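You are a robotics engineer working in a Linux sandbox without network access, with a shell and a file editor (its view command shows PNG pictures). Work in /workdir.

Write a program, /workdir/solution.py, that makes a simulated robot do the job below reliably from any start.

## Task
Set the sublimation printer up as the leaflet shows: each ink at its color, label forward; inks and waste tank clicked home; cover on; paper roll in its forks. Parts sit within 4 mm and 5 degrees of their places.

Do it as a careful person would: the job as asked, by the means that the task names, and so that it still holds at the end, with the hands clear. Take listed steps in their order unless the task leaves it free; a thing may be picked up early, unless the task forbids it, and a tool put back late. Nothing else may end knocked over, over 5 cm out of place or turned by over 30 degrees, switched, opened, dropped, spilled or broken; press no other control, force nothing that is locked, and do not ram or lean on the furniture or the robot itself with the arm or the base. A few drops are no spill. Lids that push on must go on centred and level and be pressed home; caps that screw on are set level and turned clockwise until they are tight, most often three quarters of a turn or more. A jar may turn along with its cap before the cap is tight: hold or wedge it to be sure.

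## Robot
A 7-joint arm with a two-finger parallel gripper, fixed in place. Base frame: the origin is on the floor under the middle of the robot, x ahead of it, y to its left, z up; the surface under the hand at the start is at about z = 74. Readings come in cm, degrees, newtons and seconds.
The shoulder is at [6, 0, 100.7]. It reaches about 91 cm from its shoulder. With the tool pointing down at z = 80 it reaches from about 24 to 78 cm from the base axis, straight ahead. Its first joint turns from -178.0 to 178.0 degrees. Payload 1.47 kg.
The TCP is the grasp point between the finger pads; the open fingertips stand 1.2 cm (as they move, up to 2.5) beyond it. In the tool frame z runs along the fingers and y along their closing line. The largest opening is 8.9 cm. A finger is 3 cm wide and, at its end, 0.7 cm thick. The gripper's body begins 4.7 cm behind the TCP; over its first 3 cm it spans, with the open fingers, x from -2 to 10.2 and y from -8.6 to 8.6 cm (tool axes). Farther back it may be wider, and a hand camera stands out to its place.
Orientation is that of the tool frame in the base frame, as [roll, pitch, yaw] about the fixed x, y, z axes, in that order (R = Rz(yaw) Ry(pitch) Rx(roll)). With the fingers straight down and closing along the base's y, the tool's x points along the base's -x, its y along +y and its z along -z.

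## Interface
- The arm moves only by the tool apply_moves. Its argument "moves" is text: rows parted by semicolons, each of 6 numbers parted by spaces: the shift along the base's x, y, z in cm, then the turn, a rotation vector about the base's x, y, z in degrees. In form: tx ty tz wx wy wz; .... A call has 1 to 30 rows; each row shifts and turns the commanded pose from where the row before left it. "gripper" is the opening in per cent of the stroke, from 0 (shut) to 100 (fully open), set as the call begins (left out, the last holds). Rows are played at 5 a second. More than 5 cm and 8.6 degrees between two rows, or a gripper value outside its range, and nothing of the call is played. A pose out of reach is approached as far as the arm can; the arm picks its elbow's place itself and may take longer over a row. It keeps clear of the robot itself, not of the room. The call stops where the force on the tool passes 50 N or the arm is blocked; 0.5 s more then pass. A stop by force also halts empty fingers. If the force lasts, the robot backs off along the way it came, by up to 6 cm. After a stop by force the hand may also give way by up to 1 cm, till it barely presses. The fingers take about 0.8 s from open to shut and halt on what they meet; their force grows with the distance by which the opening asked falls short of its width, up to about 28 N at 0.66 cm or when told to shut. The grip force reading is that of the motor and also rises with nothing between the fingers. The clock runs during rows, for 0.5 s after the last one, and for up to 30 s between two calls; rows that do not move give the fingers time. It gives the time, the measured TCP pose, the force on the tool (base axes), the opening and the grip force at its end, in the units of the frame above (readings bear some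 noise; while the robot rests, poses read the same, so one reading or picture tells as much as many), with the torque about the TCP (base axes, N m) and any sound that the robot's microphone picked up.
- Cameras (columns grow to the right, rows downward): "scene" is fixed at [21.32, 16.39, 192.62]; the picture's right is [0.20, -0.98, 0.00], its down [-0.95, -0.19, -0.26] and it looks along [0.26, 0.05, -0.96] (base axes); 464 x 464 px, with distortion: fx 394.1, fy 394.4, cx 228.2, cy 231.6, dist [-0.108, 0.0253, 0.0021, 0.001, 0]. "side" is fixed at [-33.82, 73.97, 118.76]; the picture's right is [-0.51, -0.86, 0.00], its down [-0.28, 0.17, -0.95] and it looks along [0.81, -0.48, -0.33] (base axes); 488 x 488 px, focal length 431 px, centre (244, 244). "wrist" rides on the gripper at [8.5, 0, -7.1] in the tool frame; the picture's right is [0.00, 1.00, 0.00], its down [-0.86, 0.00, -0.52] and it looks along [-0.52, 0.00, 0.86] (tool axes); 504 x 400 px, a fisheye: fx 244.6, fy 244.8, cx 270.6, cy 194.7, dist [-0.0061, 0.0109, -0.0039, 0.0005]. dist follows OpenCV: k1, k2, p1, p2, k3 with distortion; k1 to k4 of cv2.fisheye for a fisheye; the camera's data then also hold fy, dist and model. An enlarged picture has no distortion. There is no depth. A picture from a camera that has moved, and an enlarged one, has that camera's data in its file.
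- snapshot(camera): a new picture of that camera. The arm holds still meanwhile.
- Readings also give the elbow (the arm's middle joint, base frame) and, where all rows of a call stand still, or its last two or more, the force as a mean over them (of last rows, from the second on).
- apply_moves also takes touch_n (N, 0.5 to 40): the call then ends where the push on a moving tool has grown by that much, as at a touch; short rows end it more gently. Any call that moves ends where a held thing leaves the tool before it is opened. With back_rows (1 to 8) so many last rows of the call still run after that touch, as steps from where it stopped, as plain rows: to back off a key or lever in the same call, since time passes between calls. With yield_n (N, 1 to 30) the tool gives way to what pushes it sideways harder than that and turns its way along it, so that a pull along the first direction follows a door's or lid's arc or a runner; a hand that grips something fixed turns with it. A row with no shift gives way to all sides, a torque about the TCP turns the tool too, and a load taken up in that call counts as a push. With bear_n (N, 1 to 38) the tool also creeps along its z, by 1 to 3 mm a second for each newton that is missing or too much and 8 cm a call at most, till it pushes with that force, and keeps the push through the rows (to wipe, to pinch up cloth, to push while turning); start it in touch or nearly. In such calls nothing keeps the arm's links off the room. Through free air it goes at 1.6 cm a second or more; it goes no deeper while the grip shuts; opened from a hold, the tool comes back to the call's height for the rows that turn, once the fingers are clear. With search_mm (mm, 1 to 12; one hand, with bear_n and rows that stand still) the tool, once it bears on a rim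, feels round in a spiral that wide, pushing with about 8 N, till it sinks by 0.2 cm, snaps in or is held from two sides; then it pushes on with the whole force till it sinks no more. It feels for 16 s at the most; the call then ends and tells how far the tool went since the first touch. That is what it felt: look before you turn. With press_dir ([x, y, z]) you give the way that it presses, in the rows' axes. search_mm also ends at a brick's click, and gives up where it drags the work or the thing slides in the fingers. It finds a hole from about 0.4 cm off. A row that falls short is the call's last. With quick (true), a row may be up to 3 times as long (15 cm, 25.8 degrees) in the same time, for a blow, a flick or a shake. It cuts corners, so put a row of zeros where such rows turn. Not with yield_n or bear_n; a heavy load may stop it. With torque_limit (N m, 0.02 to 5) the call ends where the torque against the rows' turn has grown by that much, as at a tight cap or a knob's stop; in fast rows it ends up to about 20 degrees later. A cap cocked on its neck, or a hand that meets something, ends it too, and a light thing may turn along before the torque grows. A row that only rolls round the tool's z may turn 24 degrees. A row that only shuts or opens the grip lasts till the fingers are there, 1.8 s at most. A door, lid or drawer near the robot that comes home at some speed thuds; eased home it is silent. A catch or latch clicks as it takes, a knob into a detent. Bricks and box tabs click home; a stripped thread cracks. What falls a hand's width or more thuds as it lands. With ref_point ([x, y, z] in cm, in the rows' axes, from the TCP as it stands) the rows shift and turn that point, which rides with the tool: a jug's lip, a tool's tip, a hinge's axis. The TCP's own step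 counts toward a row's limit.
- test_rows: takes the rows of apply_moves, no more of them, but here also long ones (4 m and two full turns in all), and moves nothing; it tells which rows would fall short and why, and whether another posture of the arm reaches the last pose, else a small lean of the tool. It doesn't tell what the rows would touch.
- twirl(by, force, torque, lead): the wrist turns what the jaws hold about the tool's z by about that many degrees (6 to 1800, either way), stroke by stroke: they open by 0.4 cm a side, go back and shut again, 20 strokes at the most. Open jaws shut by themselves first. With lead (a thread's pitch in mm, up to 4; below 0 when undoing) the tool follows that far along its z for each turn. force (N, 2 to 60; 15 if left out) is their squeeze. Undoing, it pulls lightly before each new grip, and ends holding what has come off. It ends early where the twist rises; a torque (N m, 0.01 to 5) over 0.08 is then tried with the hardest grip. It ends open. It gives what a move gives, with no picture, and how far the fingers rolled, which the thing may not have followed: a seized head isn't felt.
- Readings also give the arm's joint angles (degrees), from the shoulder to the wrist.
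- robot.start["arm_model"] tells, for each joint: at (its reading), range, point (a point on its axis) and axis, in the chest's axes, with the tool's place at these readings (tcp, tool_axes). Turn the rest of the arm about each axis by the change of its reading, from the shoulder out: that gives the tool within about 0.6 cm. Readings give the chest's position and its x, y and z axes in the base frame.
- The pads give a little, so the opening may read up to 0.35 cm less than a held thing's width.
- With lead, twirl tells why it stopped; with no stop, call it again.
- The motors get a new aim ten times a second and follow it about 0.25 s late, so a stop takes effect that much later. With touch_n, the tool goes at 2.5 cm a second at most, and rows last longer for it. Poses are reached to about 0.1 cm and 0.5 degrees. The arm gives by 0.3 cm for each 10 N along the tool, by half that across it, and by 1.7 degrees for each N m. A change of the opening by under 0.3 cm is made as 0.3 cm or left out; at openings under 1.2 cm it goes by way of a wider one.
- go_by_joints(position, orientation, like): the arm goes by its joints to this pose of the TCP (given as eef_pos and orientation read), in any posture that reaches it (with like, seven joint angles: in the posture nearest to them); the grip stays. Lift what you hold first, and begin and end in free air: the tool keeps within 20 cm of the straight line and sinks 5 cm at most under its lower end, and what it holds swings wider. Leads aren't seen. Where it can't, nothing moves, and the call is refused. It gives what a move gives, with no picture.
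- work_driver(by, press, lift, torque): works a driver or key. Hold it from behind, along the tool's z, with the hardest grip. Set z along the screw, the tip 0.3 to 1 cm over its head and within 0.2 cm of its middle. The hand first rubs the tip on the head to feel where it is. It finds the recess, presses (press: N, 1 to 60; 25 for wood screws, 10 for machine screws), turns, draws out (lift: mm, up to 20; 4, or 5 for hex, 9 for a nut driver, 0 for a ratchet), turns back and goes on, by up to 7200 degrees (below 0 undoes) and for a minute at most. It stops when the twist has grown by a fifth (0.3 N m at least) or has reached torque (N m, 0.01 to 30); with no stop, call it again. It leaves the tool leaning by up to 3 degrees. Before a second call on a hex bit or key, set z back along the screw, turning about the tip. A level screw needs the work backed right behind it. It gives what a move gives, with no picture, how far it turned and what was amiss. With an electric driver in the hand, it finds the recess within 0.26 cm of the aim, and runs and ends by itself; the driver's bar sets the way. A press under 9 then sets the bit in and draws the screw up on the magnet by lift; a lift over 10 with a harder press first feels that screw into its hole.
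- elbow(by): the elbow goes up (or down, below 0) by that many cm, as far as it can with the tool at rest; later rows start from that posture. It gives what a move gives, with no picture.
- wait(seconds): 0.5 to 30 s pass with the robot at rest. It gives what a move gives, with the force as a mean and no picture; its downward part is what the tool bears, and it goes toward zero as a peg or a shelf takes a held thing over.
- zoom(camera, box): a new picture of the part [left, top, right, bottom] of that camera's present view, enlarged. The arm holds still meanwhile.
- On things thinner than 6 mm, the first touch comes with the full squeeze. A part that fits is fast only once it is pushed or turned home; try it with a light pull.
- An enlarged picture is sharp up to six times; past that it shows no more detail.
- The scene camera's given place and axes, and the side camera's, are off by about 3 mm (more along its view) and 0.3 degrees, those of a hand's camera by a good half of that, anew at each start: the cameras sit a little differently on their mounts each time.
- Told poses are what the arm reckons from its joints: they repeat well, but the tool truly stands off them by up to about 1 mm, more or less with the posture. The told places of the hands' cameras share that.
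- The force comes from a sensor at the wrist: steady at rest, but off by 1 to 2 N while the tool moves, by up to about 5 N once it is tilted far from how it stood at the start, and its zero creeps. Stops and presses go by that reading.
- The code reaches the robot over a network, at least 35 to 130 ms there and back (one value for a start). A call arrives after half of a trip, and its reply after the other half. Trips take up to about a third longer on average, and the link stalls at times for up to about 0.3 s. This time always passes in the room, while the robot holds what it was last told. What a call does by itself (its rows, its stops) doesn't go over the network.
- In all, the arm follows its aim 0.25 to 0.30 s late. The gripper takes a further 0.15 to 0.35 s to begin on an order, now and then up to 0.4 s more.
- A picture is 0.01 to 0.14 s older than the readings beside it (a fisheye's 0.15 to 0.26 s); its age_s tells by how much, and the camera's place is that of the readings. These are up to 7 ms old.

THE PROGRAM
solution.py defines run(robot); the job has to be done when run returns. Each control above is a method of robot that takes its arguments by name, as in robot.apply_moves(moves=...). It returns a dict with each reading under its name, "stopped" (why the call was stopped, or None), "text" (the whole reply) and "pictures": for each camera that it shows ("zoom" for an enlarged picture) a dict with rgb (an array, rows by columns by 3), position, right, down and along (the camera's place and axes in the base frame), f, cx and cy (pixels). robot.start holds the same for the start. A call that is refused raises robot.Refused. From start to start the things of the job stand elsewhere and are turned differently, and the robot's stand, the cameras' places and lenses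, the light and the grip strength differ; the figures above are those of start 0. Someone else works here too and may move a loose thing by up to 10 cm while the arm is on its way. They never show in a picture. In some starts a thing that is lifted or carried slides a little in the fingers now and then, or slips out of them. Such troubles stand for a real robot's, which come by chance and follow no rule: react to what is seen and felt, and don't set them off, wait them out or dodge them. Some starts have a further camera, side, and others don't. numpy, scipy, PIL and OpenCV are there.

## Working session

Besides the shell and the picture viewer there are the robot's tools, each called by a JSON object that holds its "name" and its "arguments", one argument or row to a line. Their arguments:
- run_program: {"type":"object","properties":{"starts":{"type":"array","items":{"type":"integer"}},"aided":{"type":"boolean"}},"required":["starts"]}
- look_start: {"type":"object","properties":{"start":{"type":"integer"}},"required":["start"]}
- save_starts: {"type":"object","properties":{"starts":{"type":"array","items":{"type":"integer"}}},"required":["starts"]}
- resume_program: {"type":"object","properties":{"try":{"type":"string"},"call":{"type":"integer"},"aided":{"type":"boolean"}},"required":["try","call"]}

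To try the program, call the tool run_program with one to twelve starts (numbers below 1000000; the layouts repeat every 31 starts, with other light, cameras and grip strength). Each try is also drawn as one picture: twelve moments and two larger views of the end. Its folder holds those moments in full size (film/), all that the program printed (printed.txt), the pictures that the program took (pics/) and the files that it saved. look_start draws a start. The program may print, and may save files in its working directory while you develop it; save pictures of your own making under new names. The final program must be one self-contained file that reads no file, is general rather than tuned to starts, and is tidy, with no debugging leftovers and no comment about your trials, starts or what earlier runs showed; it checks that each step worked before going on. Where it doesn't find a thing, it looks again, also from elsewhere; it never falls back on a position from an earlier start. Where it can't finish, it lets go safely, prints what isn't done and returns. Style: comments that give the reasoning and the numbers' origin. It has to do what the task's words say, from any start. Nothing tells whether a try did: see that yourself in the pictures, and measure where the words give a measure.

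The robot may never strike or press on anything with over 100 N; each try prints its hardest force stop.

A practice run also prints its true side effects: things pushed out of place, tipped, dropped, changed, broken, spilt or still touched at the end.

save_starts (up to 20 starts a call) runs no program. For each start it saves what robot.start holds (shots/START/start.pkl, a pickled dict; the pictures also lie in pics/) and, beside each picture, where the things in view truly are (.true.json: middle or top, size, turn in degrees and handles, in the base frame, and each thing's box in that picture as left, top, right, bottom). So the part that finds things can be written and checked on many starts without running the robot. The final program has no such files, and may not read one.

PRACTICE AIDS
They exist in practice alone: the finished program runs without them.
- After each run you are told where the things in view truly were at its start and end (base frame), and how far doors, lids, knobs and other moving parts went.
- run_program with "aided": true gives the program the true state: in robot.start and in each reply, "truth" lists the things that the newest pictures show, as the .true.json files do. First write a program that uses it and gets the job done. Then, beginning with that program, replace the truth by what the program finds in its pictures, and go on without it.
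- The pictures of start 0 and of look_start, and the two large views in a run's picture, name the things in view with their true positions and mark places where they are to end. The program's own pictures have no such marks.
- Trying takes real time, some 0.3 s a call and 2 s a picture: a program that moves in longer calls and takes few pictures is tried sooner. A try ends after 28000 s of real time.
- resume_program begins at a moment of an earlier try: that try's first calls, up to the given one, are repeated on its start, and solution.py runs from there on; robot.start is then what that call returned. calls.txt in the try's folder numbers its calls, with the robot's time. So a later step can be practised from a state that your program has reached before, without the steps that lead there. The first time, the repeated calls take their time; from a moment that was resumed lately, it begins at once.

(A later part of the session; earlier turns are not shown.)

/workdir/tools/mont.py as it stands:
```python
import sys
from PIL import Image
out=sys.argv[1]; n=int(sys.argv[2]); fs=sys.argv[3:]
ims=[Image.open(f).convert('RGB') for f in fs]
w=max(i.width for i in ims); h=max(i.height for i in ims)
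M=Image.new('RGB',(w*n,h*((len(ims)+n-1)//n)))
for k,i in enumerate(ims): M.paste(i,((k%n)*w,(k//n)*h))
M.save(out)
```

```bash
cd /workdir; cat src/30_shapes.py src/40_vision.py
```

```text
# ----------------------------------------------------------------------------
# Shapes as the cameras see them.
# ----------------------------------------------------------------------------


class Solid:
    """A convex body: the hull of some corners, swollen by a rounding radius."""

    def __init__(self, corners, rounding=0.0, clear=False, buried=False):
        self.corners = np.array(corners, float)
        self.rounding = rounding
        self.clear = clear  # hides nothing
        self.buried = buried  # its lowest face lies on another solid
        self.planes = np.unique(ConvexHull(self.corners).equations.round(5) + 0.0, axis=0)

    def edges(self):
        """Rows of: both ends, the normals of both faces, the rounding, and whether it shows as a crease."""
        on = np.abs(self.corners @ self.planes[:, :3].T + self.planes[:, 3]) < 1e-3
        for i, j in zip(*np.nonzero(np.triu(on.T.astype(int) @ on >= 2, 1))):
            ends = self.corners[on[:, i] & on[:, j]][:2]
            a, b = self.planes[i, :3], self.planes[j, :3]
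            if not (self.buried and min(a[2], b[2]) < -0.99):
                yield ends[0], ends[1], a, b, self.rounding, a @ b < 0.8 and not (self.rounding or self.clear)

    def hides(self, eye, points):
        """Whether the body, but for a thin skin, stands between the eye and each point."""
        height = self.planes[:, :3] @ eye + self.planes[:, 3] - 0.5 * self.rounding + 0.03
        rate = (points - eye) @ self.planes[:, :3].T
        cross = -height / np.where(np.abs(rate) < 1e-9, 1e-9, rate)
        enter = np.where(rate < 0, cross, 0).max(axis=1)
        return enter < np.minimum(np.where(rate < 0, 1, cross).min(axis=1), 1)


def block(x, y, z0, z1, rounding=0.0, chamfer=0.0, **kind):
    """A solid of half widths x and y, from height z0 to z1, its foot chamfered."""
    x, y, z1 = x - rounding, y - rounding, z1 - rounding
    corners = grid((-x, x), (-y, y), (z0 + chamfer, z1))
    if chamfer:
        corners = np.vstack([corners, grid((chamfer - x, x - chamfer), (chamfer - y, y - chamfer), [z0])])
    return Solid(corners, rounding, **kind)


def drum(x0, x1, radius):
    """A cylinder along x."""
    angles = np.arange(28) * 2 * np.pi / 28
    return Solid([(x, radius * np.cos(a), radius * np.sin(a)) for x in (x0, x1) for a in angles])


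def outline(x0, x1, y0, y1, z, sides=(0, 1, 2, 3)):
    """The edges of a level rectangle (front, right, back, left), as rows like a solid's."""
    corners = np.array([(x0, y0, z), (x1, y0, z), (x1, y1, z), (x0, y1, z), (x0, y0, z)], float)
    return [(corners[i], corners[i + 1], Z, Z, 0.0, True) for i in sides]


def spots(points, normal=(0, 0, 0)):
    """Rows of a point and the way its surface faces; with no normal it counts from all sides."""
    return np.c_[points, np.tile(normal, (len(points), 1))]


def skin(x, y, z0, z1):
    """Spots on the sides and the top of a block, a little in from its edges."""
    xs, ys, zs = (np.linspace(a + 0.4, b - 0.4, 3) if b - a > 1.9 else [(a + b) / 2]
                  for a, b in ((-x, x), (-y, y), (z0, z1)))
    return np.vstack([spots(grid(xs, ys, [z1]), Z)] + [spots(grid([s * x], ys, zs), s * X) for s in (1, -1)]
                     + [spots(grid(xs, [s * y], zs), s * Y) for s in (1, -1)])


class Shape:
    """Points along a thing's edges, and spots where its mark colour must and must not show."""

    def __init__(self, solids, marked, plain, lines=(), spacing=0.45):
        self.solids = [solid for solid in solids if not solid.clear]
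        self.marked, self.plain = marked, plain
        rows = []
        for a, b, *faces in [edge for solid in solids for edge in solid.edges()] + list(lines):
            count = int(np.clip(length(b - a) / spacing + 0.3, 0, 22))
            rows += [(a + (b - a) * (k + 0.75) / (count + 0.5), unit(b - a), *faces) for k in range(count)]
        self.points, self.along, self.face_a, self.face_b, self.rounding, self.crease = map(np.array, zip(*rows))

    def seen_from(self, eye):
        """The edge points that show from an eye in the shape's own frame, and their directions."""
        sight = unit(eye - self.points)
        a, b = (self.face_a * sight).sum(axis=1), (self.face_b * sight).sum(axis=1)
        # A crease counts only if both faces show well; else it merges with the outline next to it.
        shows = (a * b < 0) | (self.crease & (np.minimum(a, b) > 0.12))
        outward = unit(np.cross(self.along, sight))
        outward *= np.sign((outward * (self.face_a + self.face_b)).sum(axis=1))[:, None]
        points, along = (self.points + outward * self.rounding[:, None])[shows], self.along[shows]
        for solid in self.solids:
            free = ~solid.hides(eye, points)
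            points, along = points[free], along[free]
        return points, along


# ----------------------------------------------------------------------------
# Pictures, and fitting shapes to them.
# ----------------------------------------------------------------------------


def camera_pose(picture):
    axes = np.c_[picture["right"], picture["down"], picture["along"]]
    return pose(Rotation.from_matrix(axes).as_matrix(), picture["position"])


def lookup(image, pixels):
    """The image's values at pixel positions (..., 2), interpolated; a pixel's middle is at .5."""
    flat = pixels.reshape(-1, 2).astype(np.float32) - 0.5
    count = len(flat)
    flat = np.resize(flat, (count // 1024 + 1, 1024, 2))  # remap takes no very long rows
    values = cv2.remap(image, flat, None, cv2.INTER_LINEAR, borderMode=cv2.BORDER_REPLICATE)
    return values.reshape(-1, *image.shape[2:])[:count].reshape(pixels.shape[:-1] + image.shape[2:])


class View:
    """An enlarged (so undistorted) picture, its camera's pose, and the boxes known to block the sight."""

    # Hue and least saturation of each colour. Wood is yellowish too, but duller and redder.
    HUES = {"yellow": (50, 0.5), "wood": (30, 0.2), "green": (135, 0.2), "cyan": (197, 0.35), "magenta": (333, 0.3)}

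    def __init__(self, picture, camera, blinds=()):
        self.camera, self.eye, self.blinds = camera, camera[:3, 3], list(blinds)
        self.focal, self.centre = picture["f"], np.array([picture["cx"], picture["cy"]])
        rgb = cv2.GaussianBlur(np.asarray(picture["rgb"], np.float32), (0, 0), 0.8)
        self.size = np.array(rgb.shape[1::-1])
        # Most of any view is grey bench and grey printer, which gives the camera's colour cast.
        tint = (rgb / (rgb.mean(axis=2, keepdims=True) + 1))[::4, ::4].reshape(-1, 3)
        grey = np.ptp(tint, axis=1)
        self.rgb = rgb / np.median(tint[grey <= np.percentile(grey, 50)], axis=0).clip(0.5)
        # In logarithms an edge has the same step in light and in shade.
        self.log = np.log(self.rgb + 20)
        self.cache = {}

    def behind(self, boxes):
        """The same view with more blinds."""
        view = copy.copy(self)
        view.blinds = self.blinds + [box for box in boxes if box.distance(self.eye) > 0]
        return view

    def pixels(self, local):
        """Pixel positions of points given in the camera's frame."""
        return self.centre + self.focal * local[..., :2] / np.maximum(local[..., 2:], 0.1)

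    def sees(self, points, margin=4):
        """Which points (base frame) are in the picture and not behind a known blind."""
        local = apply(inverse(self.camera), points)
        pixels = self.pixels(local)
        free = (local[..., 2] > 2) & (pixels > margin).all(axis=-1) & (pixels < self.size - margin).all(axis=-1)
        for box in self.blinds:
            if free.any():
                free[free] = ~box.hides(self.eye, points[free])
        return free

    def values(self, image, points):
        return lookup(image, self.pixels(apply(inverse(self.camera), points)))

    def mark(self, colour):
        """A map that is higher by about 1 where the colour shows than on the greys around it."""
        if colour not in self.cache:
            if colour == "black":
                image = -self.log.max(axis=2) / 0.35
            elif colour == "white":
                image = self.log.min(axis=2) / 0.45
            else:
                hue = cv2.cvtColor(self.rgb.astype(np.float32), cv2.COLOR_RGB2HSV)[..., 0]
                wanted, least = self.HUES[colour]
                off = np.abs((hue - wanted + 180) % 360 - 180)
                vivid = np.ptp(self.rgb, axis=2) / (self.rgb.max(axis=2) + 10)
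                image = np.clip((vivid - least) / 0.15, 0, 1) * np.clip((22 - off) / 10, 0, 1)
            self.cache[colour] = image.astype(np.float32)
        return self.cache[colour]

    def edge_maps(self, slack):
        """For 8 directions, how surely (0 to 1) an edge runs that way within slack pixels."""
        if "edges" not in self.cache:
            dx, dy = (cv2.Sobel(self.log, cv2.CV_32F, *order, scale=0.125) for order in ((1, 0), (0, 1)))
            xx, yy, xy = (cv2.GaussianBlur(m.mean(axis=2), (0, 0), 1.0) for m in (dx * dx, dy * dy, dx * dy))
            strength = np.hypot(xx - yy, 2 * xy) ** 0.5
            grain = np.median(strength) + 3e-4
            sure = 1 - np.exp(-np.maximum(strength / grain - 1.6, 0) / 3)
            across = np.arctan2(2 * xy, xx - yy) / 2
            self.cache["edges"] = [(sure * np.sin(across - k * np.pi / 8) ** 16).astype(np.float32) for k in range(8)]
        if slack not in self.cache:
            disc = cv2.getStructuringElement(cv2.MORPH_ELLIPSE, (2 * slack + 1,) * 2)
            self.cache[slack] = np.stack([cv2.GaussianBlur(cv2.dilate(m, disc), (0, 0), 0.3 + slack / 2)
                                          for m in self.cache["edges"]], axis=2)
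        return self.cache[slack]

    def rate_colour(self, shape, colour, poses, careful=False):
        """For each pose, how much more (0 to 1) the colour shows on the shape's mark than off it."""
        local = inverse(self.camera) @ poses
        levels = []
        for rows in (shape.marked, shape.plain):
            points = apply(local, rows[:, :3])
            facing = -((rows[:, 3:] @ local[:, :3, :3].transpose(0, 2, 1)) * unit(points)).sum(axis=2)
            weight = np.where(rows[:, 3:].any(axis=1), np.maximum(facing - 0.15, 0), 0.5)
            if careful:
                weight = weight * self.sees(apply(poses[len(poses) // 2], rows[:, :3]))
            levels.append((lookup(self.mark(colour), self.pixels(points)), weight))
        (marked, on), (plain, off) = levels
        ground = (plain * off).sum(axis=1, keepdims=True) / (off.sum(axis=1, keepdims=True) + 1e-6)
        return (np.clip(marked - ground, 0, 1) * on).sum(axis=1) / (on.sum(axis=1) + 0.1) * off.any(axis=1)

    def rate_edges(self, shape, poses, slack):
        """For each pose, how well (0 to 1) the shape's edges are met within slack cm; and the share in sight.

        The poses must lie close together: the middle one decides which edges show.
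        """
        middle = poses[len(poses) // 2]
        eye = apply(inverse(middle), self.eye)
        points, along = shape.seen_from(eye)
        free = self.sees(apply(middle, points))
        if free.sum() < 8:
            return np.zeros(len(poses)), 0.0
        points, along = points[free], along[free]
        local = inverse(self.camera) @ poses
        pixels = self.pixels(apply(local, points))
        way = self.pixels(apply(local, points + 0.01 * along)) - pixels
        way = np.round(np.arctan2(way[..., 1], way[..., 0]) * 8 / np.pi).astype(int) % 8
        maps = self.edge_maps(int(np.clip(round(slack * self.focal / length(eye)), 1, 10)))
        column, row = np.clip(pixels, 0, self.size - 1).astype(int).transpose(2, 0, 1)
        return maps[row, column, way].mean(axis=1), free.mean()

    def trace(self, shape, local, reach):
        """Find the edges near those of a shape posed in the camera's frame, within reach cm.

        Gives the shape's points, the pixels where their edges lie, the edges' normals and
        weights that turn a miss in pixels into one in standard deviations.
        """
        points, along = shape.seen_from(inverse(local)[:3, 3])
        free = self.sees(apply(self.camera @ local, points), margin=6)
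        points, along = points[free], along[free]
        if not len(points):
            return points, np.zeros((0, 2)), np.zeros((0, 2)), np.zeros(0)
        seen = apply(local, points)
        pixels = self.pixels(seen)
        way = unit(self.pixels(apply(local, points + 0.01 * along)) - pixels)
        normal = way[:, ::-1] * [-1, 1]
        scale = self.focal / seen[:, 2]
        span = np.maximum(reach * scale, 1.5)
        steps = np.arange(-np.ceil(min(span.max() * 1.5, 30)) - 2, np.ceil(min(span.max() * 1.5, 30)) + 2.1, 0.5)
        strip = (pixels[:, None, None] + steps[:, None, None] * normal[:, None, None]
                 + np.arange(-3, 4, 1.5)[:, None] * way[:, None, None])
        profile = lookup(self.log, strip).mean(axis=2)
        slope = length(profile[:, 4:] - profile[:, :-4])
        steps = steps[3:-3]
        before, top, after = slope[:, :-2], slope[:, 1:-1], slope[:, 2:]
        # A step of 6 % over two pixels is a clear edge; grain alone gives under 2 %.
        merit = (top >= before) * (top > after) * np.sqrt(top) * (1 - np.exp(-(top / 0.05) ** 2))
        merit = merit * np.exp(-(steps / span[:, None]) ** 2)
        rows, best = np.arange(len(points)), merit.argmax(axis=1)
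        before, top, after = before[rows, best], top[rows, best], after[rows, best]
        offset = steps[best] + 0.25 * np.clip((before - after) / np.minimum(before - 2 * top + after, -1e-9), -1, 1)
        clear = (merit[rows, best] > 0) * (1 - np.exp(-(top / 0.05) ** 2))
        return points, pixels + offset[:, None] * normal, normal, clear / np.hypot(0.4, 0.025 * scale)


def fit(shape, views, place, spread, reaches=(0.3, 0.2, 0.12, 0.08)):
    """Adjust some unknowns till the shape's edges lie on those in the views.

    place(v, view) gives the shape's pose in that view's camera frame for the unknowns v, which
    are expected to be zero give or take spread. Returns v and the share of edge points that match.
    """
    v, share = np.zeros(len(spread)), 0.0
    for reach in reaches:
        traces = [view.trace(shape, place(v, view), reach) for view in views]
        if sum(len(trace[0]) for trace in traces) < 10:
            return v, 0.0

        def misses(u):
            return np.concatenate([((view.pixels(apply(place(u, view), points)) - found) * normal).sum(axis=1) * weight
                                   for view, (points, found, normal, weight) in zip(views, traces)])

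        miss = misses(v)
        jac = np.stack([(misses(v + 1e-3 * e) - miss) / 1e-3 for e in np.eye(len(v))], axis=1)
        prior, step = 1 / np.square(spread), np.zeros(len(v))
        for _ in range(6):
            # Neighbours on one edge err alike, so five points count as one; outliers count little.
            weight = 0.2 / (1 + ((miss + jac @ step) / (reach / 0.06)) ** 2) ** 2
            step = -np.linalg.solve(jac.T @ (weight[:, None] * jac) + np.diag(prior), jac.T @ (weight * miss) + prior * v)
        v = v + step
        clear = np.concatenate([trace[3] > 0.3 * trace[3].max(initial=0) for trace in traces])
        share = float(np.mean(clear & (np.abs(miss + jac @ step) < 2.0)))
    return v, share


def refit(shape, views, guess, spread, pivot=None, **options):
    """Fit a shape's pose; the spread is that of shifts along and turns about the pivot frame's axes."""
    pivot = shift(guess[:3, 3]) if pivot is None else pivot
    rest = inverse(pivot) @ guess
    v, share = fit(shape, views, lambda u, view: inverse(view.camera) @ pivot @ nudge(u) @ rest, spread, **options)
    return pivot @ nudge(v) @ rest, share


def best_match(view, shape, colour, batches, adjust, slack=0.25, tries=4):
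    """The best of many guessed poses, fitted: (score, pose). Each batch holds like poses.

    adjust(guess) fits a guess and gives the pose and the share of its edge points that match.
    """
    rated = []
    for poses in batches:
        edges, in_sight = view.rate_edges(shape, poses, slack)
        scores = (edges + 0.6 * view.rate_colour(shape, colour, poses, True)) * min(1.0, 0.5 + in_sight)
        rated.append((scores.max(), poses[scores.argmax()]))
    best = (0.0, None)
    for _, guess in sorted(rated, key=lambda pair: -pair[0])[:tries]:
        found, share = adjust(guess)
        best = max(best, (match_score(view, shape, colour, found, share), found), key=lambda pair: pair[0])
    return best


def match_score(view, shape, colour, found, share):
    """0 to 1: edges and colour must both agree, and a glimpse counts less than a full sight."""
    edges, in_sight = view.rate_edges(shape, found[None], 0.08)
    colours = view.rate_colour(shape, colour, found[None], True)[0]
    return (edges[0] + share) / 2 * min(1.0, 0.2 + 1.3 * colours) * min(1.0, 0.45 + 0.8 * in_sight)


def guesses(view, kind, colour, rests, places, count=24):
    """Batches of likely poses of a thing that rests on one of the places, going by its mark's colour."""
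    scale = view.focal / max(length(view.eye - places.mean(axis=0)), 1.0)
    image = view.mark(colour)
    blur = min(0.25 * kind.mark_size * scale, 12.0)
    blobs = cv2.GaussianBlur(image, (0, 0), blur) - cv2.GaussianBlur(image, (0, 0), 5 * blur)
    found = []
    for number, rest in enumerate(rests):
        mark = apply(rest, kind.mark)
        seeds = places + [0, 0, mark[2]]
        strength = view.values(blobs, seeds + [0, 0, 0.4 * kind.mark_size])
        order = np.argsort(-strength)[:min(6000, int((strength > 0.15).sum()))]
        seeds = seeds[order][view.sees(seeds[order] + [0, 0, 0.4 * kind.mark_size])][:1200]
        if not len(seeds):
            continue
        for yaw in np.arange(0, kind.period(rest), kind.yaw_step):
            poses = np.tile(turn(Z, yaw) @ shift(-mark) @ rest, (len(seeds), 1, 1))
            poses[:, :3, 3] += seeds
            scores = view.rate_colour(kind.shape, colour, poses)
            for _ in range(5):  # the best few places for this yaw
                k = scores.argmax()
                if scores[k] < 0.25:
                    break
                found.append((scores[k], number, yaw, seeds[k], poses[k]))
                scores[length(seeds - seeds[k]) < 2.5] = 0
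    kept = []
    for entry in sorted(found, key=lambda entry: -entry[0]):
        alike = [k for k in kept if k[1] == entry[1] and length(k[3] - entry[3]) < 3]
        if len(kept) < count * len(rests) and sum(abs(k[2] - entry[2]) < 45 for k in alike) < 3:
            kept.append(entry)
    steps = grid(*[np.arange(-0.8, 0.81, 0.4)] * 2, [0])
    return [np.array([shift(step) @ entry[4] for step in steps]) for entry in kept]
```

```bash
cd /workdir; cat src/50_things.py src/60_robot.py; cat solution.py; cat tools/dev.py
```

```text
# ----------------------------------------------------------------------------
# The printer and its parts. Sizes were measured from pictures of them.
# The printer's frame: origin on the bench under its middle, x to its right, y to its back.
# ----------------------------------------------------------------------------

BENCH_HEIGHT = 74.0  # as the task gives it; the printer's fit corrects it
DECK = 10.7  # the printer's top
RIM = 11.45  # the top of the ink bay's frame
ROW_Y = -5.21  # the slots and the tank's well lie on one line
SLOT_XS = -13.84 + 3.015 * np.arange(4)
WELL_X = 12.53
FORK_Y = 7.22
INK_COLOURS = ("black", "cyan", "magenta", "yellow")

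PRINTER_BOXES = [Box((-18, 18), (-11.5, 11.5), (0, DECK)), Box((-15.43, -3.2), (-8.2, -2.2), (DECK, RIM)),
                 Box((-13, -12), (4.6, 9.8), (DECK, 15.6)), Box((12, 13), (4.6, 9.8), (DECK, 15.6))]

# What the hand keeps out of around the printer: the bench, the next table, the wall, the shelf,
# the leaflet that leans on it, and the next job's things further along the bench.
BENCH = Box((-45, 130), (-24, 46), (-20, 0))
KEEP_OUT = [BENCH, Box((-130, -46), (-36, 46), (-20, 1)), Box((-130, -58), (-36, 46), (0, 12)),
            Box((-130, 130), (45, 70), (-20, 120)), Box((-25.5, 25.5), (22.3, 46), (0, 10.3)),
            Box((-23.5, 23.5), (0, 20), (0, 29.5), shift(0, 23.3, 10) @ turn(X, -23)),
            Box((50.5, 130), (-20, 12), (0, 11)), Box((59, 130), (14, 46), (0, 32))]


class Kind:
    """What is known of one kind of thing, in its own frame: z up as fitted, origin under its middle."""

    def __init__(self, shape, boxes, mark, mark_size, rests, yaw_step=12.0, grips=()):
        self.shape, self.boxes = shape, boxes
        self.mark, self.mark_size = np.array(mark, float), mark_size  # middle and width of its telltale patch
        self.yaw_step = yaw_step
        self.grips = grips  # (box, index of the axis that the fingers close along, cost)
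        self.surface = np.vstack([box.surface(2.0) for box in boxes])
        self.middle = boxes[0].frame[:3, 3]
        # The ways it can lie on a level surface, the usual one first.
        self.rests = [shift(0, 0, -apply(r, self.surface)[:, 2].min()) @ r for r in rests]

    def period(self, rest):
        """All parts look the same turned half round their z, so upright half the yaws are enough."""
        return 180 if abs(rest[2, 2]) > 0.9 and self is not PRINTER else 360


def printer_kind():
    lines = outline(-18, 18, -11.5, 11.5, DECK) + outline(-11.84, 11.84, 1.81, 2.64, DECK)  # top, paper slit
    lines += outline(-0.88, 8.14, -8.0, -2.99, DECK) + outline(9.96, 15.11, -8.08, -2.36, DECK)  # notice, well
    for x in SLOT_XS:
        lines += outline(x - 1.1, x + 1.1, -10.92, -9.11, DECK)  # the colour labels
    bay = Solid(grid((-15.43, -3.2), (-8.2, -2.2), (DECK, RIM)), clear=True)
    dark = np.vstack([grid(np.linspace(-15.2, -3.4, 5), (-8, -5.2, -2.4), [RIM]), grid(np.linspace(-10, 10, 6), [2.22], [DECK])])
    light = np.vstack([grid((-14, -8, -2, 4, 10, 16), (0.3, 4), [DECK]), grid((-17, -1.8, 3, 17), (-9.5, -4), [DECK])])
    return Kind(Shape([bay], spots(dark), spots(light), lines), PRINTER_BOXES, (-9.3, ROW_Y, RIM - 2), 5.0, [np.eye(4)], 3.0)


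def ink_kind():
    """The label is on the narrow side that faces -y."""
    solids = [block(1.1, 2.5, 0, 5.6, chamfer=0.25), block(1.1, 2.5, 5.6, 7.0, rounding=0.12, buried=True)]
    body = skin(1.1, 2.5, 2.5, 5.3)
    around = spots([(0, 3.8, 6.3), (0, -3.8, 6.3), (0, 1.5, 9), (0, -1.5, 9)])
    box = Box((-1.1, 1.1), (-2.5, 2.5), (0, 7))
    return Kind(Shape(solids, skin(1.1, 2.5, 5.6, 7.0), np.vstack([body[body[:, 5] == 0], around])), [box],
                (0, 0, 6.3), 1.6, [turn(Y, -90), turn(X, 90), np.eye(4), turn(X, 180)],
                grips=[(box, 1, 0.0), (box, 0, 0.2), (box, 2, 0.6)])


def handled_kind(body, handle, body_grips, **looks):
    """A block with a handle along x on top: half widths and the height of each one's top."""
    (x, y, deck), (hx, hy, top) = body, handle
    solids = [block(x, y, 0, deck, **looks), block(hx, hy, deck, top, rounding=0.2, buried=True)]
    around = np.vstack([grid((-hx / 2, hx / 2), (-2.2, 2.2), [top - 0.5]), grid((-hx - 1.5, hx + 1.5), [0], [top - 0.5])])
    boxes = [Box((-x, x), (-y, y), (0, deck)), Box((-hx, hx), (-hy, hy), (deck, top))]
    grips = [(boxes[1], 1, 0.0), (boxes[1], 0, 1.2)] + [(boxes[0], axis, 0.9) for axis in body_grips]
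    return Kind(Shape(solids, skin(hx, hy, deck, top), spots(around)), boxes, (0, 0, (deck + top) / 2), 1.5,
                [np.eye(4), turn(X, 90), turn(Y, 90), turn(X, 180)], grips=grips)


def roll_kind():
    """Paper, two flanges and the axle, along x; here the origin is on the axis."""
    solids = [drum(-10.8, 10.8, 2.5), drum(10.8, 11.2, 2.8), drum(-11.2, -10.8, 2.8)]
    around = np.vstack([grid((-8, -3, 3, 8), (-4.2, 4.2), [1]), grid((-12.8, 12.8), (-1.8, 1.8), [0])])
    boxes = [Box((-11.2, 11.2), (-2.7, 2.7), (-2.8, 2.8)), Box((-13.8, 13.8), (-0.5, 0.5), (-0.5, 0.5))]
    return Kind(Shape(solids, spots(grid(np.linspace(-9, 9, 7), (-1.5, 0, 1.5), [0])), spots(around), spacing=0.7),
                boxes, (0, 0, 0), 4.5, [np.eye(4)], 4.0)


def cradle_kind():
    """The roll's wooden cradle: a board with chocks at its ends."""
    around = np.vstack([grid((-6, 0, 6), (-4.5, 4.5), [1]), grid((-11, 11), (-1.5, 1.5), [1])])
    boxes = [Box((-9, 9), (-3, 3), (0, 0.9)), Box((5.5, 9), (-3.2, 3.2), (0, 2.3)), Box((-9, -5.5), (-3.2, 3.2), (0, 2.3))]
    return Kind(Shape([block(9, 3, 0, 0.8)], spots(grid(np.linspace(-8, 8, 5), (-2.2, 0, 2.2), [0.8])), spots(around)),
                boxes, (0, 0, 0), 4.5, [np.eye(4)], 5.0)


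PRINTER, INK, ROLL, CRADLE = printer_kind(), ink_kind(), roll_kind(), cradle_kind()
COVER = handled_kind((6.5, 3.4, 4.3), (2.2, 0.65, 5.9), (1,), clear=True)
TANK = handled_kind((2.5, 2.8, 4.0), (1.75, 0.7, 5.8), (0, 1), chamfer=0.2)


class Part:
    """One thing on the bench, and where it belongs in the printer's frame."""

    def __init__(self, name, kind, colour, home=None, entry=0.0, drops=(0.0,), clicks=False):
        self.name, self.kind, self.colour = name, kind, colour
        self.home = home
        self.entry = entry  # how far above home it first meets the printer
        self.drops = drops  # heights above home at which it may be let go, the best first
        self.clicks = clicks
        self.pose = None  # in the base frame, while it is known
        self.done = False

    def boxes(self, grown=0.0):
        return [] if self.pose is None else [box.at(self.pose, grown) for box in self.kind.boxes]


def job_parts():
    """The parts in the leaflet's order: inks, cover, tank, roll. The inks' homes are read off the labels."""
    inks = [Part(f"{colour} ink", INK, colour, None, 3.85, (1.9, 2.3, 2.7), clicks=True) for colour in INK_COLOURS]
    return inks + [Part("cover", COVER, "black", shift(SLOT_XS.mean(), ROW_Y, DECK), 4.0),
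                   Part("waste tank", TANK, "green", shift(WELL_X, ROW_Y, DECK - 3.2), 3.2, (0.8, 1.4, 2.0), clicks=True),
                   Part("paper roll", ROLL, "white", shift(0, FORK_Y, DECK + 3.5), 2.4)]


# ----------------------------------------------------------------------------
# Moving the robot and taking pictures.
# ----------------------------------------------------------------------------


class Trouble(Exception):
    """A step didn't work; the part is looked for again and the step repeated."""


STILL = "0 0 0 0 0 0"

# The robot's own stand: its plate, the arm's foot and the pole of the overhead camera.
STAND = [Box((-17, 17), (-16, 22), (0, 74.5)), Box((-1, 13), (-7, 7), (74, 96)), Box((-15, -7), (13, 21), (74, 220))]


class Driver:
    """The robot's controls, with paths checked against a list of obstacles."""

    def __init__(self, robot):
        self.robot, self.reading = robot, robot.start
        self.arm = Arm(robot.start)
        self.cameras = robot.start["pictures"]
        self.mount = inverse(self.tool) @ camera_pose(self.cameras["wrist"])
        self.mount_error = np.eye(4)  # in the tool's frame
        self.scene_error = np.eye(4)  # in the base frame
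        self.load = None  # points on what is held, in the tool's frame

    @property
    def tool(self):
        return tool_pose(self.reading)

    @property
    def joints(self):
        return np.array(self.reading["joint angles"], float)

    @property
    def opening(self):
        return max(self.reading["width"], 0.0)

    def call(self, control, touching=False, **arguments):
        """Run a control that moves. Gives whether it ended at a touch; any other stop is trouble."""
        try:
            self.reading = getattr(self.robot, control)(**arguments)
        except self.robot.Refused as refusal:
            raise Trouble(f"refused: {refusal}") from None
        stopped = self.reading["stopped"]
        if stopped and not (touching and "force on the tool changed" in stopped):
            raise Trouble(stopped)
        return bool(stopped)

    def rows(self, change, step=4.0, settle=0, **options):
        """Change the commanded pose along a straight line, by up to step cm a row."""
        count = int(np.clip(np.ceil(max(length(change[:3]) / step, length(change[3:]) / 7)), 1, 30 - settle))
        row = " ".join(f"{value:.4f}" for value in change / count)
        return self.call("apply_moves", "touch_n" in options, moves=";".join([row] * count + [STILL] * settle), **options)

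    def glide(self, goal, **options):
        return self.rows(difference(self.tool, goal), **options)

    def settle_at(self, goal):
        """Go straight to a pose and take out what is left of the arm's lag."""
        self.glide(goal, settle=2)
        rest = difference(self.tool, goal)
        if length(rest[:3]) > 0.05 or length(rest[3:]) > 0.3:
            self.rows(0.8 * rest, settle=2)

    def set_opening(self, width):
        self.call("apply_moves", moves=STILL, gripper=float(np.clip(100 * width / FULL_OPENING, 0, 100)))

    def clearance(self, q, obstacles, opening, load, with_hand=True):
        """The smallest gap, for each posture, of arm, hand and load to the obstacles and to the robot."""
        tools, points, _ = self.arm.forward(q)
        links = self.arm.links(points)
        least = np.minimum(gaps(links, Arm.LINK_RADII, obstacles + STAND[2:]),
                           gaps(links[:, 4:], Arm.LINK_RADII[4:], STAND[:2]))
        centres, radii = hand_balls(opening)
        sets = [(apply(tools, centres), radii, 3)] + ([] if load is None else [(apply(tools, load), 0.0, 6)])
        for moved, sizes, count in sets:
            others = np.concatenate([points[:, 1:2], links[:, :count]], axis=1)  # links that it could fold onto
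            apart = length(moved[:, ::3, None] - others[:, None]).min(axis=1) - np.r_[9, Arm.LINK_RADII[:count]]
            least = np.minimum(least, np.minimum(apart.min(axis=1), gaps(moved, sizes, STAND + obstacles * with_hand)))
        return least

    def route(self, goal, obstacles):
        """Postures from here to a goal posture: the lowest clear path along the straight line, or None.

        Low and straight keeps what is carried over the bench, should it slip.
        """
        start = self.joints
        t = np.linspace(0, 1, int(np.ceil(np.abs(goal - start).max() / 50)) + 1)[:, None]
        plain = start + t * (goal - start)
        tools = self.arm.forward(plain)[0]
        tools[:, :3, 3] = tools[0, :3, 3] + t * (tools[-1, :3, 3] - tools[0, :3, 3])
        inward = unit((self.arm.shoulder - tools[:, :3, 3]) * [1, 1, 0])
        needed = min(2.0, self.clearance(np.array([start, goal]), obstacles, self.opening, self.load).min() - 0.2)
        options = []
        for rise, pull in ((0, 0), (4, 0), (8, 0), (13, 0), (8, 8), (19, 0), (16, 12), (26, 10), (26, 22)):
            raised = tools.copy()
            raised[:, :3, 3] += rise * Z + pull * inward
            options.append((raised, rise))
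        for raised, rise in options + [(None, lean) for lean in (0, 15, 30, 45)]:
            # The last resort is to go by the joints alone, with the shoulder leant back.
            via = plain - [0, rise, 0, 0, 0, 0, 0] if raised is None else self.arm.reach(raised, plain, 12, False)[0]
            path = np.vstack([start, via if rise else via[1:-1], goal])
            steps = np.abs(np.diff(path, axis=0)).max(axis=1)
            between = np.vstack([np.linspace(a, b, int(s / 3) + 2) for a, b, s in zip(path, path[1:], steps)])
            if steps.max() < 85 and self.clearance(between, obstacles, self.opening, self.load).min() >= needed:
                return path[1:]
        return None

    def travel(self, goal, obstacles):
        """Go to a posture through free air."""
        if np.abs(goal - self.joints).max() < 1:
            return
        path = self.route(goal, obstacles)
        if path is None:
            raise Trouble("no clear path")
        for q, tool in zip(path, self.arm.forward(path)[0]):
            angles = Rotation.from_matrix(tool[:3, :3]).as_euler("xyz", degrees=True)
            self.call("go_by_joints", position=tool[:3, 3].tolist(), orientation=angles.tolist(), like=q.tolist())

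    def effort(self, q, since=None):
        """The cost of a posture, with that of getting there."""
        return self.arm.strain(q) + np.abs(q - (self.joints if since is None else since)).sum(axis=-1) / 900

    def go_to_any(self, tools, costs, obstacles):
        """Go to the cheapest of some tool poses that can be reached with room to spare; gives its index."""
        index, q = self.arm.postures(tools)
        if len(q):
            cost = np.asarray(costs)[index] + self.effort(q)
            cost[self.clearance(q, obstacles, self.opening, self.load) < 2.5] = np.inf
            for k in np.argsort(cost)[:6]:
                if np.isfinite(cost[k]) and self.route(q[k], obstacles) is not None:
                    self.travel(q[k], obstacles)
                    return index[k]
        raise Trouble("no clear posture")

    def arm_boxes(self):
        """Boxes round the arm and the hand as they stand, for what they hide from the overhead camera."""
        tools, points, _ = self.arm.forward(self.joints)
        balls = zip(self.arm.links(points)[0], 0.85 * Arm.LINK_RADII)
        return ([Box(*[(-r, r)] * 3, shift(centre)) for centre, r in balls]
                + [box.at(tools[0], 0.3) for box in hand_boxes(self.opening)] + [Box((-4, 4), (-4, 4), (-28, -15), tools[0])])

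    def zoom(self, camera, points=None):
        """An enlarged picture that takes in the points, or else the whole view."""
        given = self.cameras[camera]
        size = np.array(given["rgb"].shape[1::-1], float)
        low, high = np.zeros(2), size
        if points is not None:
            wrist = camera == "wrist"
            eye = self.tool @ self.mount if wrist else self.scene_error @ camera_pose(given)
            local = apply(inverse(eye), points)
            off = np.arctan2(length(local[:, :2]), local[:, 2])
            # The hand's lens is a fisheye; beyond 55 degrees its enlarged picture is too coarse to use.
            radius = np.minimum(off, 0.96) if wrist else np.tan(np.minimum(off, 1.2))
            pixels = unit(local[:, :2]) * radius[:, None] * given["f"] + [given["cx"], given["cy"]]
            middle = (pixels.min(axis=0) + pixels.max(axis=0)) / 2
            half = np.clip(np.ptp(pixels, axis=0).max() / 2 + 3, size.max() / 12, size.min() / 2)
            middle = np.clip(middle, half, size - half)
            low, high = middle - half, middle + half
        if camera == "wrist":
            self.call("wait", seconds=0.5)  # its picture lags the arm by a quarter of a second
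        picture = self.robot.zoom(camera=camera, box=[float(v) for v in (*low, *high)])["pictures"]["zoom"]
        if camera != "wrist":
            return View(picture, self.scene_error @ camera_pose(picture), self.arm_boxes())
        tool = self.tool
        view = View(picture, tool @ self.mount_error @ inverse(tool) @ camera_pose(picture),
                    [box.at(tool, 0.15) for box in hand_boxes(self.opening)])
        view.tool = tool
        return view


import pickle
exec(''.join(open('/workdir/src/'+f).read() for f in ('10_geometry.py','20_arm.py','30_shapes.py','40_vision.py','50_things.py','60_robot.py')))
def run(robot):
    d=Driver(robot)
    c=camera_pose(d.cameras['scene']); mid=c[:3,3]+c[:3,2]*(74-c[2,3])/c[2,2]
    pts=mid+grid(np.arange(-40,41,8),np.arange(-40,41,8),[4]); pts=pts[length(pts[:,:2]-[6,0])>28]
    q=np.array([[a,-50,0,140,0,50,np.clip(d.joints[6],-150,150)] for a in range(-140,141,10)],float)
    tools,P,_=d.arm.forward(q); print(tools[14].round(1))
    balls=np.concatenate([d.arm.links(P),tools[:,None,:3,3],(tools@shift(0,0,-12))[:,None,:3,3]],1)
    ray=unit(pts-c[:3,3]); v=balls-c[:3,3]; off=length(np.cross(v[:,:,None],ray[None,None]))
    hid=(off<9).any(1).mean(1); cl=d.clearance(q,[],8.9,None)
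    cost=hid*5+d.effort(q)+99*(cl<2); k=cost.argmin(); print(hid.round(2),cl.round(),q[k])
    d.travel(q[k],[Box((-200,200),(-200,200),(0,93))])
    out=[]
    r=robot.zoom(camera='scene',box=[0,0,464,464]); out.append(r['pictures']['zoom'])
    th={t['name']:t for t in r['truth']}; t=th['sublimation printer']; Pr=shift(*t['centre'][:2],74)@turn(Z,t['yaw'])
    z=robot.zoom
    class R:
        Refused=robot.Refused
        def zoom(s,**k):
            r=z(**k); out.append(r['pictures']['zoom']); th.update({t['name']:t for t in r['truth']}); return r
    d.robot=R()
    for x in (-32,0,32):
        for y in (-11,11):
            d.zoom('scene',apply(Pr,[[x+21*np.cos(a),y+17*np.sin(a),2] for a in np.arange(12)*np.pi/6]))
    pickle.dump((out,th,d.arm_boxes() and d.reading),open('tiles.pkl','wb'))
import numpy as np, cv2, json, pickle, time
from scipy.spatial.transform import Rotation as Rot
EX,EY,EZ=np.eye(3)
def rv(axis,deg): return Rot.from_rotvec(np.radians(deg)*np.asarray(axis,float)).as_matrix()
def T(R=None,p=(0,0,0)):
    M=np.eye(4); M[:3,3]=p
    if R is not None: M[:3,:3]=R
    return M
def inv(M): return T(M[:3,:3].T,-M[:3,:3].T@M[:3,3])
def ap(M,P): return np.asarray(P,float)@M[:3,:3].T+M[:3,3]
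def pose(r): return T(Rot.from_euler('xyz',r['orientation'],degrees=True).as_matrix(),r['eef_pos'])
def rows(A,B,step=4,turn=8):
    w=np.degrees(Rot.from_matrix(B[:3,:3]@A[:3,:3].T).as_rotvec()); d=B[:3,3]-A[:3,3]
    n=int(max(1,np.ceil(np.linalg.norm(d)/step),np.ceil(np.linalg.norm(w)/turn)))
    return ';'.join([' '.join('%.4f'%v for v in np.r_[d,w]/n)]*n)
def frame(z,y):
    z=np.asarray(z,float); z=z/np.linalg.norm(z); y=np.asarray(y,float); y=y-z*(y@z); y/=np.linalg.norm(y)
    return np.c_[np.cross(y,z),y,z]
class Kin:
    def __init__(s,start):
        m=start['arm_model']; C=T(np.array(start['chest axes']).T,start['chest position'])
        s.q0=np.array(m['at']); s.lim=np.array(m['range']); s.pt=ap(C,m['point']); s.ax=np.array(m['axis'])@C[:3,:3].T
        s.ax/=np.linalg.norm(s.ax,axis=1)[:,None]
        s.tool=pose(start)
    def fk(s,q):
        M=np.eye(4); P=[];A=[]
        for i in range(7):
            P.append(ap(M,s.pt[i])); A.append(M[:3,:3]@s.ax[i])
            R=cv2.Rodrigues(s.ax[i]*np.radians(q[i]-s.q0[i]))[0]
            M=M@T(R,s.pt[i]-R@s.pt[i])
        return M@s.tool,np.array(P),np.array(A)
    def ik(s,G,q,pref=None,n=80):
        q=np.array(q,float)
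        for it in range(n):
            M,P,A=s.fk(q)
            e=np.r_[(G[:3,3]-M[:3,3])/30,cv2.Rodrigues(G[:3,:3]@M[:3,:3].T)[0].ravel()]
            J=np.r_[np.cross(A,M[:3,3]-P).T/30,A.T]
            Ji=J.T@np.linalg.inv(J@J.T+1e-4*np.eye(6))
            dq=np.degrees(Ji@e)
            if it<n-10: dq+=(np.eye(7)-Ji@J)@(-0.3*q*np.array([0,0,1,0,0.3,0,0]))
            dq*=min(1,20/np.abs(dq).max())
            q=np.clip(q+dq,s.lim[:,0]+3,s.lim[:,1]-3)
        return q,np.linalg.norm(e)
    def solve(s,G,qn):
        best=None
        az=np.degrees(np.arctan2(G[1,3],G[0,3]-6))
        for q5 in (0,90,-90):
          for q7 in (-120,0,120):
            q,e=s.ik(G,[az,0,0,90,q5,80,q7],n=40)
            if e<2e-3:
                c=np.abs(q-qn).sum()*0.2+abs(q[2])+abs(q[4])*.5
                if best is None or c<best[0]: best=(c,q)
        return None if best is None else best[1]
class Dev:
    def __init__(s,robot,start=None):
        s.robot=robot; s.r=robot.start; s.kin=Kin(start or robot.start); s.shots=[]
    @property
    def P(s): return pose(s.r)
    def go(s,G,step=4,turn=8,**k):
        s.r=s.robot.apply_moves(moves=rows(s.P,G,step,turn),**k)
        if s.r['stopped']: print('STOP',s.r['stopped'])
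        return s.r
    def grip(s,pc):
        s.r=s.robot.apply_moves(moves='0 0 0 0 0 0',gripper=pc); return s.r
    def jump(s,G):
        q=s.kin.solve(G,np.array(s.r['joint angles']))
        if q is None: print('no ik'); return False
        try: s.r=s.robot.go_by_joints(position=list(map(float,G[:3,3])),orientation=list(map(float,Rot.from_matrix(G[:3,:3]).as_euler('xyz',degrees=True))),like=list(map(float,q)))
        except s.robot.Refused as e:
            print('refused',e); return False
        print('jump',np.round(q),np.round(np.array(s.r['joint angles'])-q,1),s.r['time'],s.r['stopped'])
        return True
    def shot(s,cam,box=None,tag=''):
        r=s.robot.snapshot(camera=cam) if box is None else s.robot.zoom(camera=cam,box=[float(b) for b in box])
        p=dict(list(r['pictures'].values())[0]); p['tool']=s.P; p['tag']=tag; p['cam']=cam; p['width']=s.r['width']; p['truth']=r.get('truth'); p['q']=s.r['joint angles']
        s.shots.append(p); return p
    def around(s,cam,c,rad,tag=''):
        p=dict(s.robot.start['pictures'][cam]) if not hasattr(s,'st') else dict(s.st['pictures'][cam])
        if cam=='wrist':
            st=getattr(s,'st',s.robot.start)
            D=s.P@inv(pose(st)); p['position']=ap(D,p['position'])
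            for k in('right','down','along'): p[k]=D[:3,:3]@p[k]
        u=proj(p,np.array([c],float))[0]; h=rad/np.linalg.norm(c-p['position'])*p['f']
        H,W=p['rgb'].shape[:2]
        return s.shot(cam,[max(0,u[0]-h),max(0,u[1]-h),min(W,u[0]+h),min(H,u[1]+h)],tag)
    def save(s): pickle.dump(s.shots,open('shots.pkl','wb'))
def proj(p,P):
    d=np.asarray(P,float)-p['position']; x=d@p['right']; y=d@p['down']; z=d@p['along']
    m=p.get('model')
    if m=='fisheye':
        r=np.hypot(x,y)+1e-9; t=np.arctan2(r,z); k=p['dist']; td=t*(1+k[0]*t**2+k[1]*t**4+k[2]*t**6+k[3]*t**8); a,b=x/r*td,y/r*td
    else:
        a,b=x/z,y/z
        if m=='radial':
            k=p['dist']; r2=a*a+b*b; g=1+k[0]*r2+k[1]*r2**2+k[4]*r2**3
            a,b=a*g+2*k[2]*a*b+k[3]*(r2+2*a*a),b*g+k[2]*(r2+2*b*b)+2*k[3]*a*b
    return np.stack([p['cx']+p['f']*a,p['cy']+p.get('fy',p['f'])*b],-1)
def ortho(p,M,x0,x1,y0,y1,res,grid=1):
    xs=np.arange(x0,x1,1/res); ys=np.arange(y1,y0,-1/res)
    X,Y=np.meshgrid(xs,ys); u=proj(p,ap(M,np.stack([X,Y,0*X],-1))).astype(np.float32)-0.5
    im=cv2.remap(p['rgb'],u[...,0],u[...,1],cv2.INTER_CUBIC)
    if grid:
        o=im.copy()
        for x in np.arange(np.ceil(x0/grid)*grid,x1,grid):
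            c=int(round((x-x0)*res)); cv2.line(o,(c,0),(c,9999),(0,255,0) if round(x/grid)%5 else (255,0,0),1)
        for y in np.arange(np.ceil(y0/grid)*grid,y1,grid):
            c=int(round((y1-y)*res)); cv2.line(o,(0,c),(9999,c),(0,255,0) if round(y/grid)%5 else (255,0,0),1)
        im=cv2.addWeighted(im,.75,o,.25,0)
        for x in np.arange(np.ceil(x0/grid)*grid,x1,grid):
            if round(x/grid)%5==0: cv2.putText(im,'%g'%x,(int((x-x0)*res)+2,12),0,.4,(255,255,0))
        for y in np.arange(np.ceil(y0/grid)*grid,y1,grid):
            if round(y/grid)%5==0: cv2.putText(im,'%g'%y,(2,int((y1-y)*res)-2),0,.4,(255,255,0))
    return im
def save(f,im): cv2.imwrite(f,im[...,::-1])
def mont(ims,n):
    h=max(i.shape[0] for i in ims); w=max(i.shape[1] for i in ims)
    M=np.zeros((h*((len(ims)+n-1)//n),w*n,3),np.uint8)
    for k,i in enumerate(ims): M[(k//n)*h:(k//n)*h+i.shape[0],(k%n)*w:(k%n)*w+i.shape[1]]=i if i.ndim==3 else i[...,None]
    return M
CAM=T(np.c_[[0,1,0],[-0.856,0,-0.517],[-0.517,0,0.856]],[8.5,0,-7.1])
def look(eye,target,right):
    z=np.asarray(target,float)-eye; z/=np.linalg.norm(z); x=np.asarray(right,float); x=x-z*(x@z); x/=np.linalg.norm(x)
    G=T(np.c_[x,np.cross(z,x),z],eye)@inv(CAM); u,_,v=np.linalg.svd(G[:3,:3]); G[:3,:3]=u@v; return G
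```

```bash
cd /workdir; ls runs runs/010_start0 runs/010_start0/pics; python tools/mont.py /tmp/a.png 4 runs/010_start*/pics/*zoom.png; cat /tmp/summ.py; python /tmp/summ.py | head -20; cat shots/0/pics/*scene.true.json | head -c 2500
```

```text
runs:
002_start1
004_start1
005_start1
006_start1
007_start1
008_start1
009_start1
010_start0
010_start10
010_start11
010_start12
010_start2
010_start3
010_start4
010_start5
010_start6
010_start7
010_start8
010_start9

runs/010_start0:
calls.txt
film
film.png
pics
printed.txt
solution.py

runs/010_start0/pics:
000_scene.json
000_scene.png
000_side.json
000_side.png
000_wrist.json
000_wrist.png
002_zoom.json
002_zoom.png
import json,glob,pickle,os
for s in range(31):
    th={}
    for f in glob.glob(f'shots/{s}/pics/*.true.json'):
        for t in json.load(open(f))['things']: th[t['name']]=t
    d=pickle.load(open(f'shots/{s}/start.pkl','rb'))
    print('==',s,d['eef_pos'],list(d['pictures']), d['pictures']['scene']['position'], d['chest position'])
    for n,t in sorted(th.items()):
        print('   ',n,t['centre'],t['size'],t['yaw'],t['tilt'],t['foot_top_z'],{k:v for k,v in t.items() if k not in('name','centre','size','yaw','tilt','foot_top_z','box')} or '')
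== 0 [39.51, 12.56, 106.98] ['scene', 'wrist', 'side'] [ 21.32  16.39 192.62] [0.01, -0.0, 100.73]
    black ink cartridge [24.4, 49.9, 75.1] [2.2, 5.0, 7.0] 142.0 90 [74.0, 76.2] 
    cyan ink cartridge [30.3, 18.0, 75.1] [2.2, 5.0, 7.0] -127.0 90 [74.0, 76.2] 
    ink bay cover [38.6, 59.6, 76.9] [13.0, 6.8, 5.9] -84.0 0 [74.0, 79.9] 
    magenta ink cartridge [24.6, 25.8, 75.1] [2.2, 5.0, 7.0] -1.0 90 [74.0, 76.2] 
    sublimation printer [47.6, 27.8, 81.8] [36.0, 23.0, 15.6] -45.0 0 [74.0, 89.6] 
    transfer paper roll [62.7, 5.4, 76.8] [27.6, 5.6, 5.6] 36.0 0 [74.0, 79.6] 
    waste ink tank [82.5, -1.0, 76.9] [5.0, 5.6, 5.8] -116.0 0 [74.0, 79.8] 
    yellow ink cartridge [38.5, 11.8, 75.1] [2.2, 5.0, 7.0] -120.0 90 [74.0, 76.2] 
== 1 [48.02, -11.03, 109.51] ['scene', 'wrist', 'side'] [ 13.07  11.28 179.83] [-0.0, -0.02, 100.69]
    black ink cartridge [23.1, 41.7, 75.1] [2.2, 5.0, 7.0] -28.0 90 [74.0, 76.2] 
    cyan ink cartridge [21.9, 29.0, 75.1] [2.2, 5.0, 7.0] 173.0 90 [74.0, 76.2] 
    ink bay cover [40.6, 50.4, 76.9] [13.0, 6.8, 5.9] 137.0 0 [74.0, 79.9] 
    magenta ink cartridge [35.9, 39.9, 75.1] [2.2, 5.0, 7.0] -13.0 90 [74.0, 76.2] 
    roll cradle [72.8, -7.6, 75.1] [6.0, 18.0, 2.2] -18.0 0 [74.0, 76.2] 
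    sublimation printer [54.7, 20.7, 81.8] [36.0, 23.0, 15.6] -45.0 0 [74.0, 89.6] 
    transfer paper roll [72.8, -7.6, 77.7] [27.6, 5.6, 5.6] 72.0 0 [74.9, 80.5] 
    waste ink tank [54.0, -3.3, 76.9] [5.0, 5.6, 5.8] -88.0 0 [74.0, 79.8] 
    yellow ink cartridge [30.6, 19.6, 75.1] [2.2, 5.0, 7.0] -37.0 90 [74.0, 76.2] 
== 2 [17.8, -33.82, 112.67] ['scene', 'wrist', 'side'] [ 29.54 -34.26 188.66] [-0.0, 0.0, 100.69]
{"time_s": 0.0, "things": [{"name": "ink bay cover", "centre": [38.6, 59.6, 76.9], "size": [13.0, 6.8, 5.9], "yaw": -84.0, "tilt": 0, "foot_top_z": [74.0, 79.9], "box": [79, 239, 127, 267]}, {"name": "transfer paper roll", "centre": [62.7, 5.4, 76.8], "size": [27.6, 5.6, 5.6], "yaw": 36.0, "tilt": 0, "foot_top_z": [74.0, 79.6], "box": [267, 173, 315, 241]}, {"name": "waste ink tank", "centre": [82.5, -1.0, 76.9], "size": [5.0, 5.6, 5.8], "yaw": -116.0, "tilt": 0, "foot_top_z": [74.0, 79.8], "box": [308, 146, 332, 172]}, {"name": "black ink cartridge", "centre": [24.4, 49.9, 75.1], "size": [2.2, 5.0, 7.0], "yaw": 142.0, "tilt": 90, "foot_top_z": [74.0, 76.2], "box": [108, 292, 137, 320]}, {"name": "cyan ink cartridge", "centre": [30.3, 18.0, 75.1], "size": [2.2, 5.0, 7.0], "yaw": -127.0, "tilt": 90, "foot_top_z": [74.0, 76.2], "box": [218, 293, 246, 322]}, {"name": "magenta ink cartridge", "centre": [24.6, 25.8, 75.1], "size": [2.2, 5.0, 7.0], "yaw": -1.0, "tilt": 90, "foot_top_z": [74.0, 76.2], "box": [190, 308, 212, 335]}, {"name": "yellow ink cartridge", "centre": [38.5, 11.8, 75.1], "size": [2.2, 5.0, 7.0], "yaw": -120.0, "tilt": 90, "foot_top_z": [74.0, 76.2], "box": [243, 271, 269, 293]}, {"name": "sublimation printer", "centre": [47.6, 27.8, 81.8], "size": [36.0, 23.0, 15.6], "yaw": -45.0, "tilt": 0, "foot_top_z": [74.0, 89.6], "box": [136, 174, 265,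 310]}]}Traceback (most recent call last):
  File "/tmp/summ.py", line 9, in <module>
    print('   ',n,t['centre'],t['size'],t['yaw'],t['tilt'],t['foot_top_z'],{k:v for k,v in t.items() if k not in('name','centre','size','yaw','tilt','foot_top_z','box')} or '')
    ~~~~~^^^^^^^^^^^^^^^^^^^^^^^^^^^^^^^^^^^^^^^^^^^^^^^^^^^^^^^^^^^^^^^^^^^^^^^^^^^^^^^^^^^^^^^^^^^^^^^^^^^^^^^^^^^^^^^^^^^^^^^^^^^^^^^^^^^^^^^^^^^^^^^^^^^^^^^^^^^^^^^^^^^^^^^
BrokenPipeError: [Errno 32] Broken pipe
```

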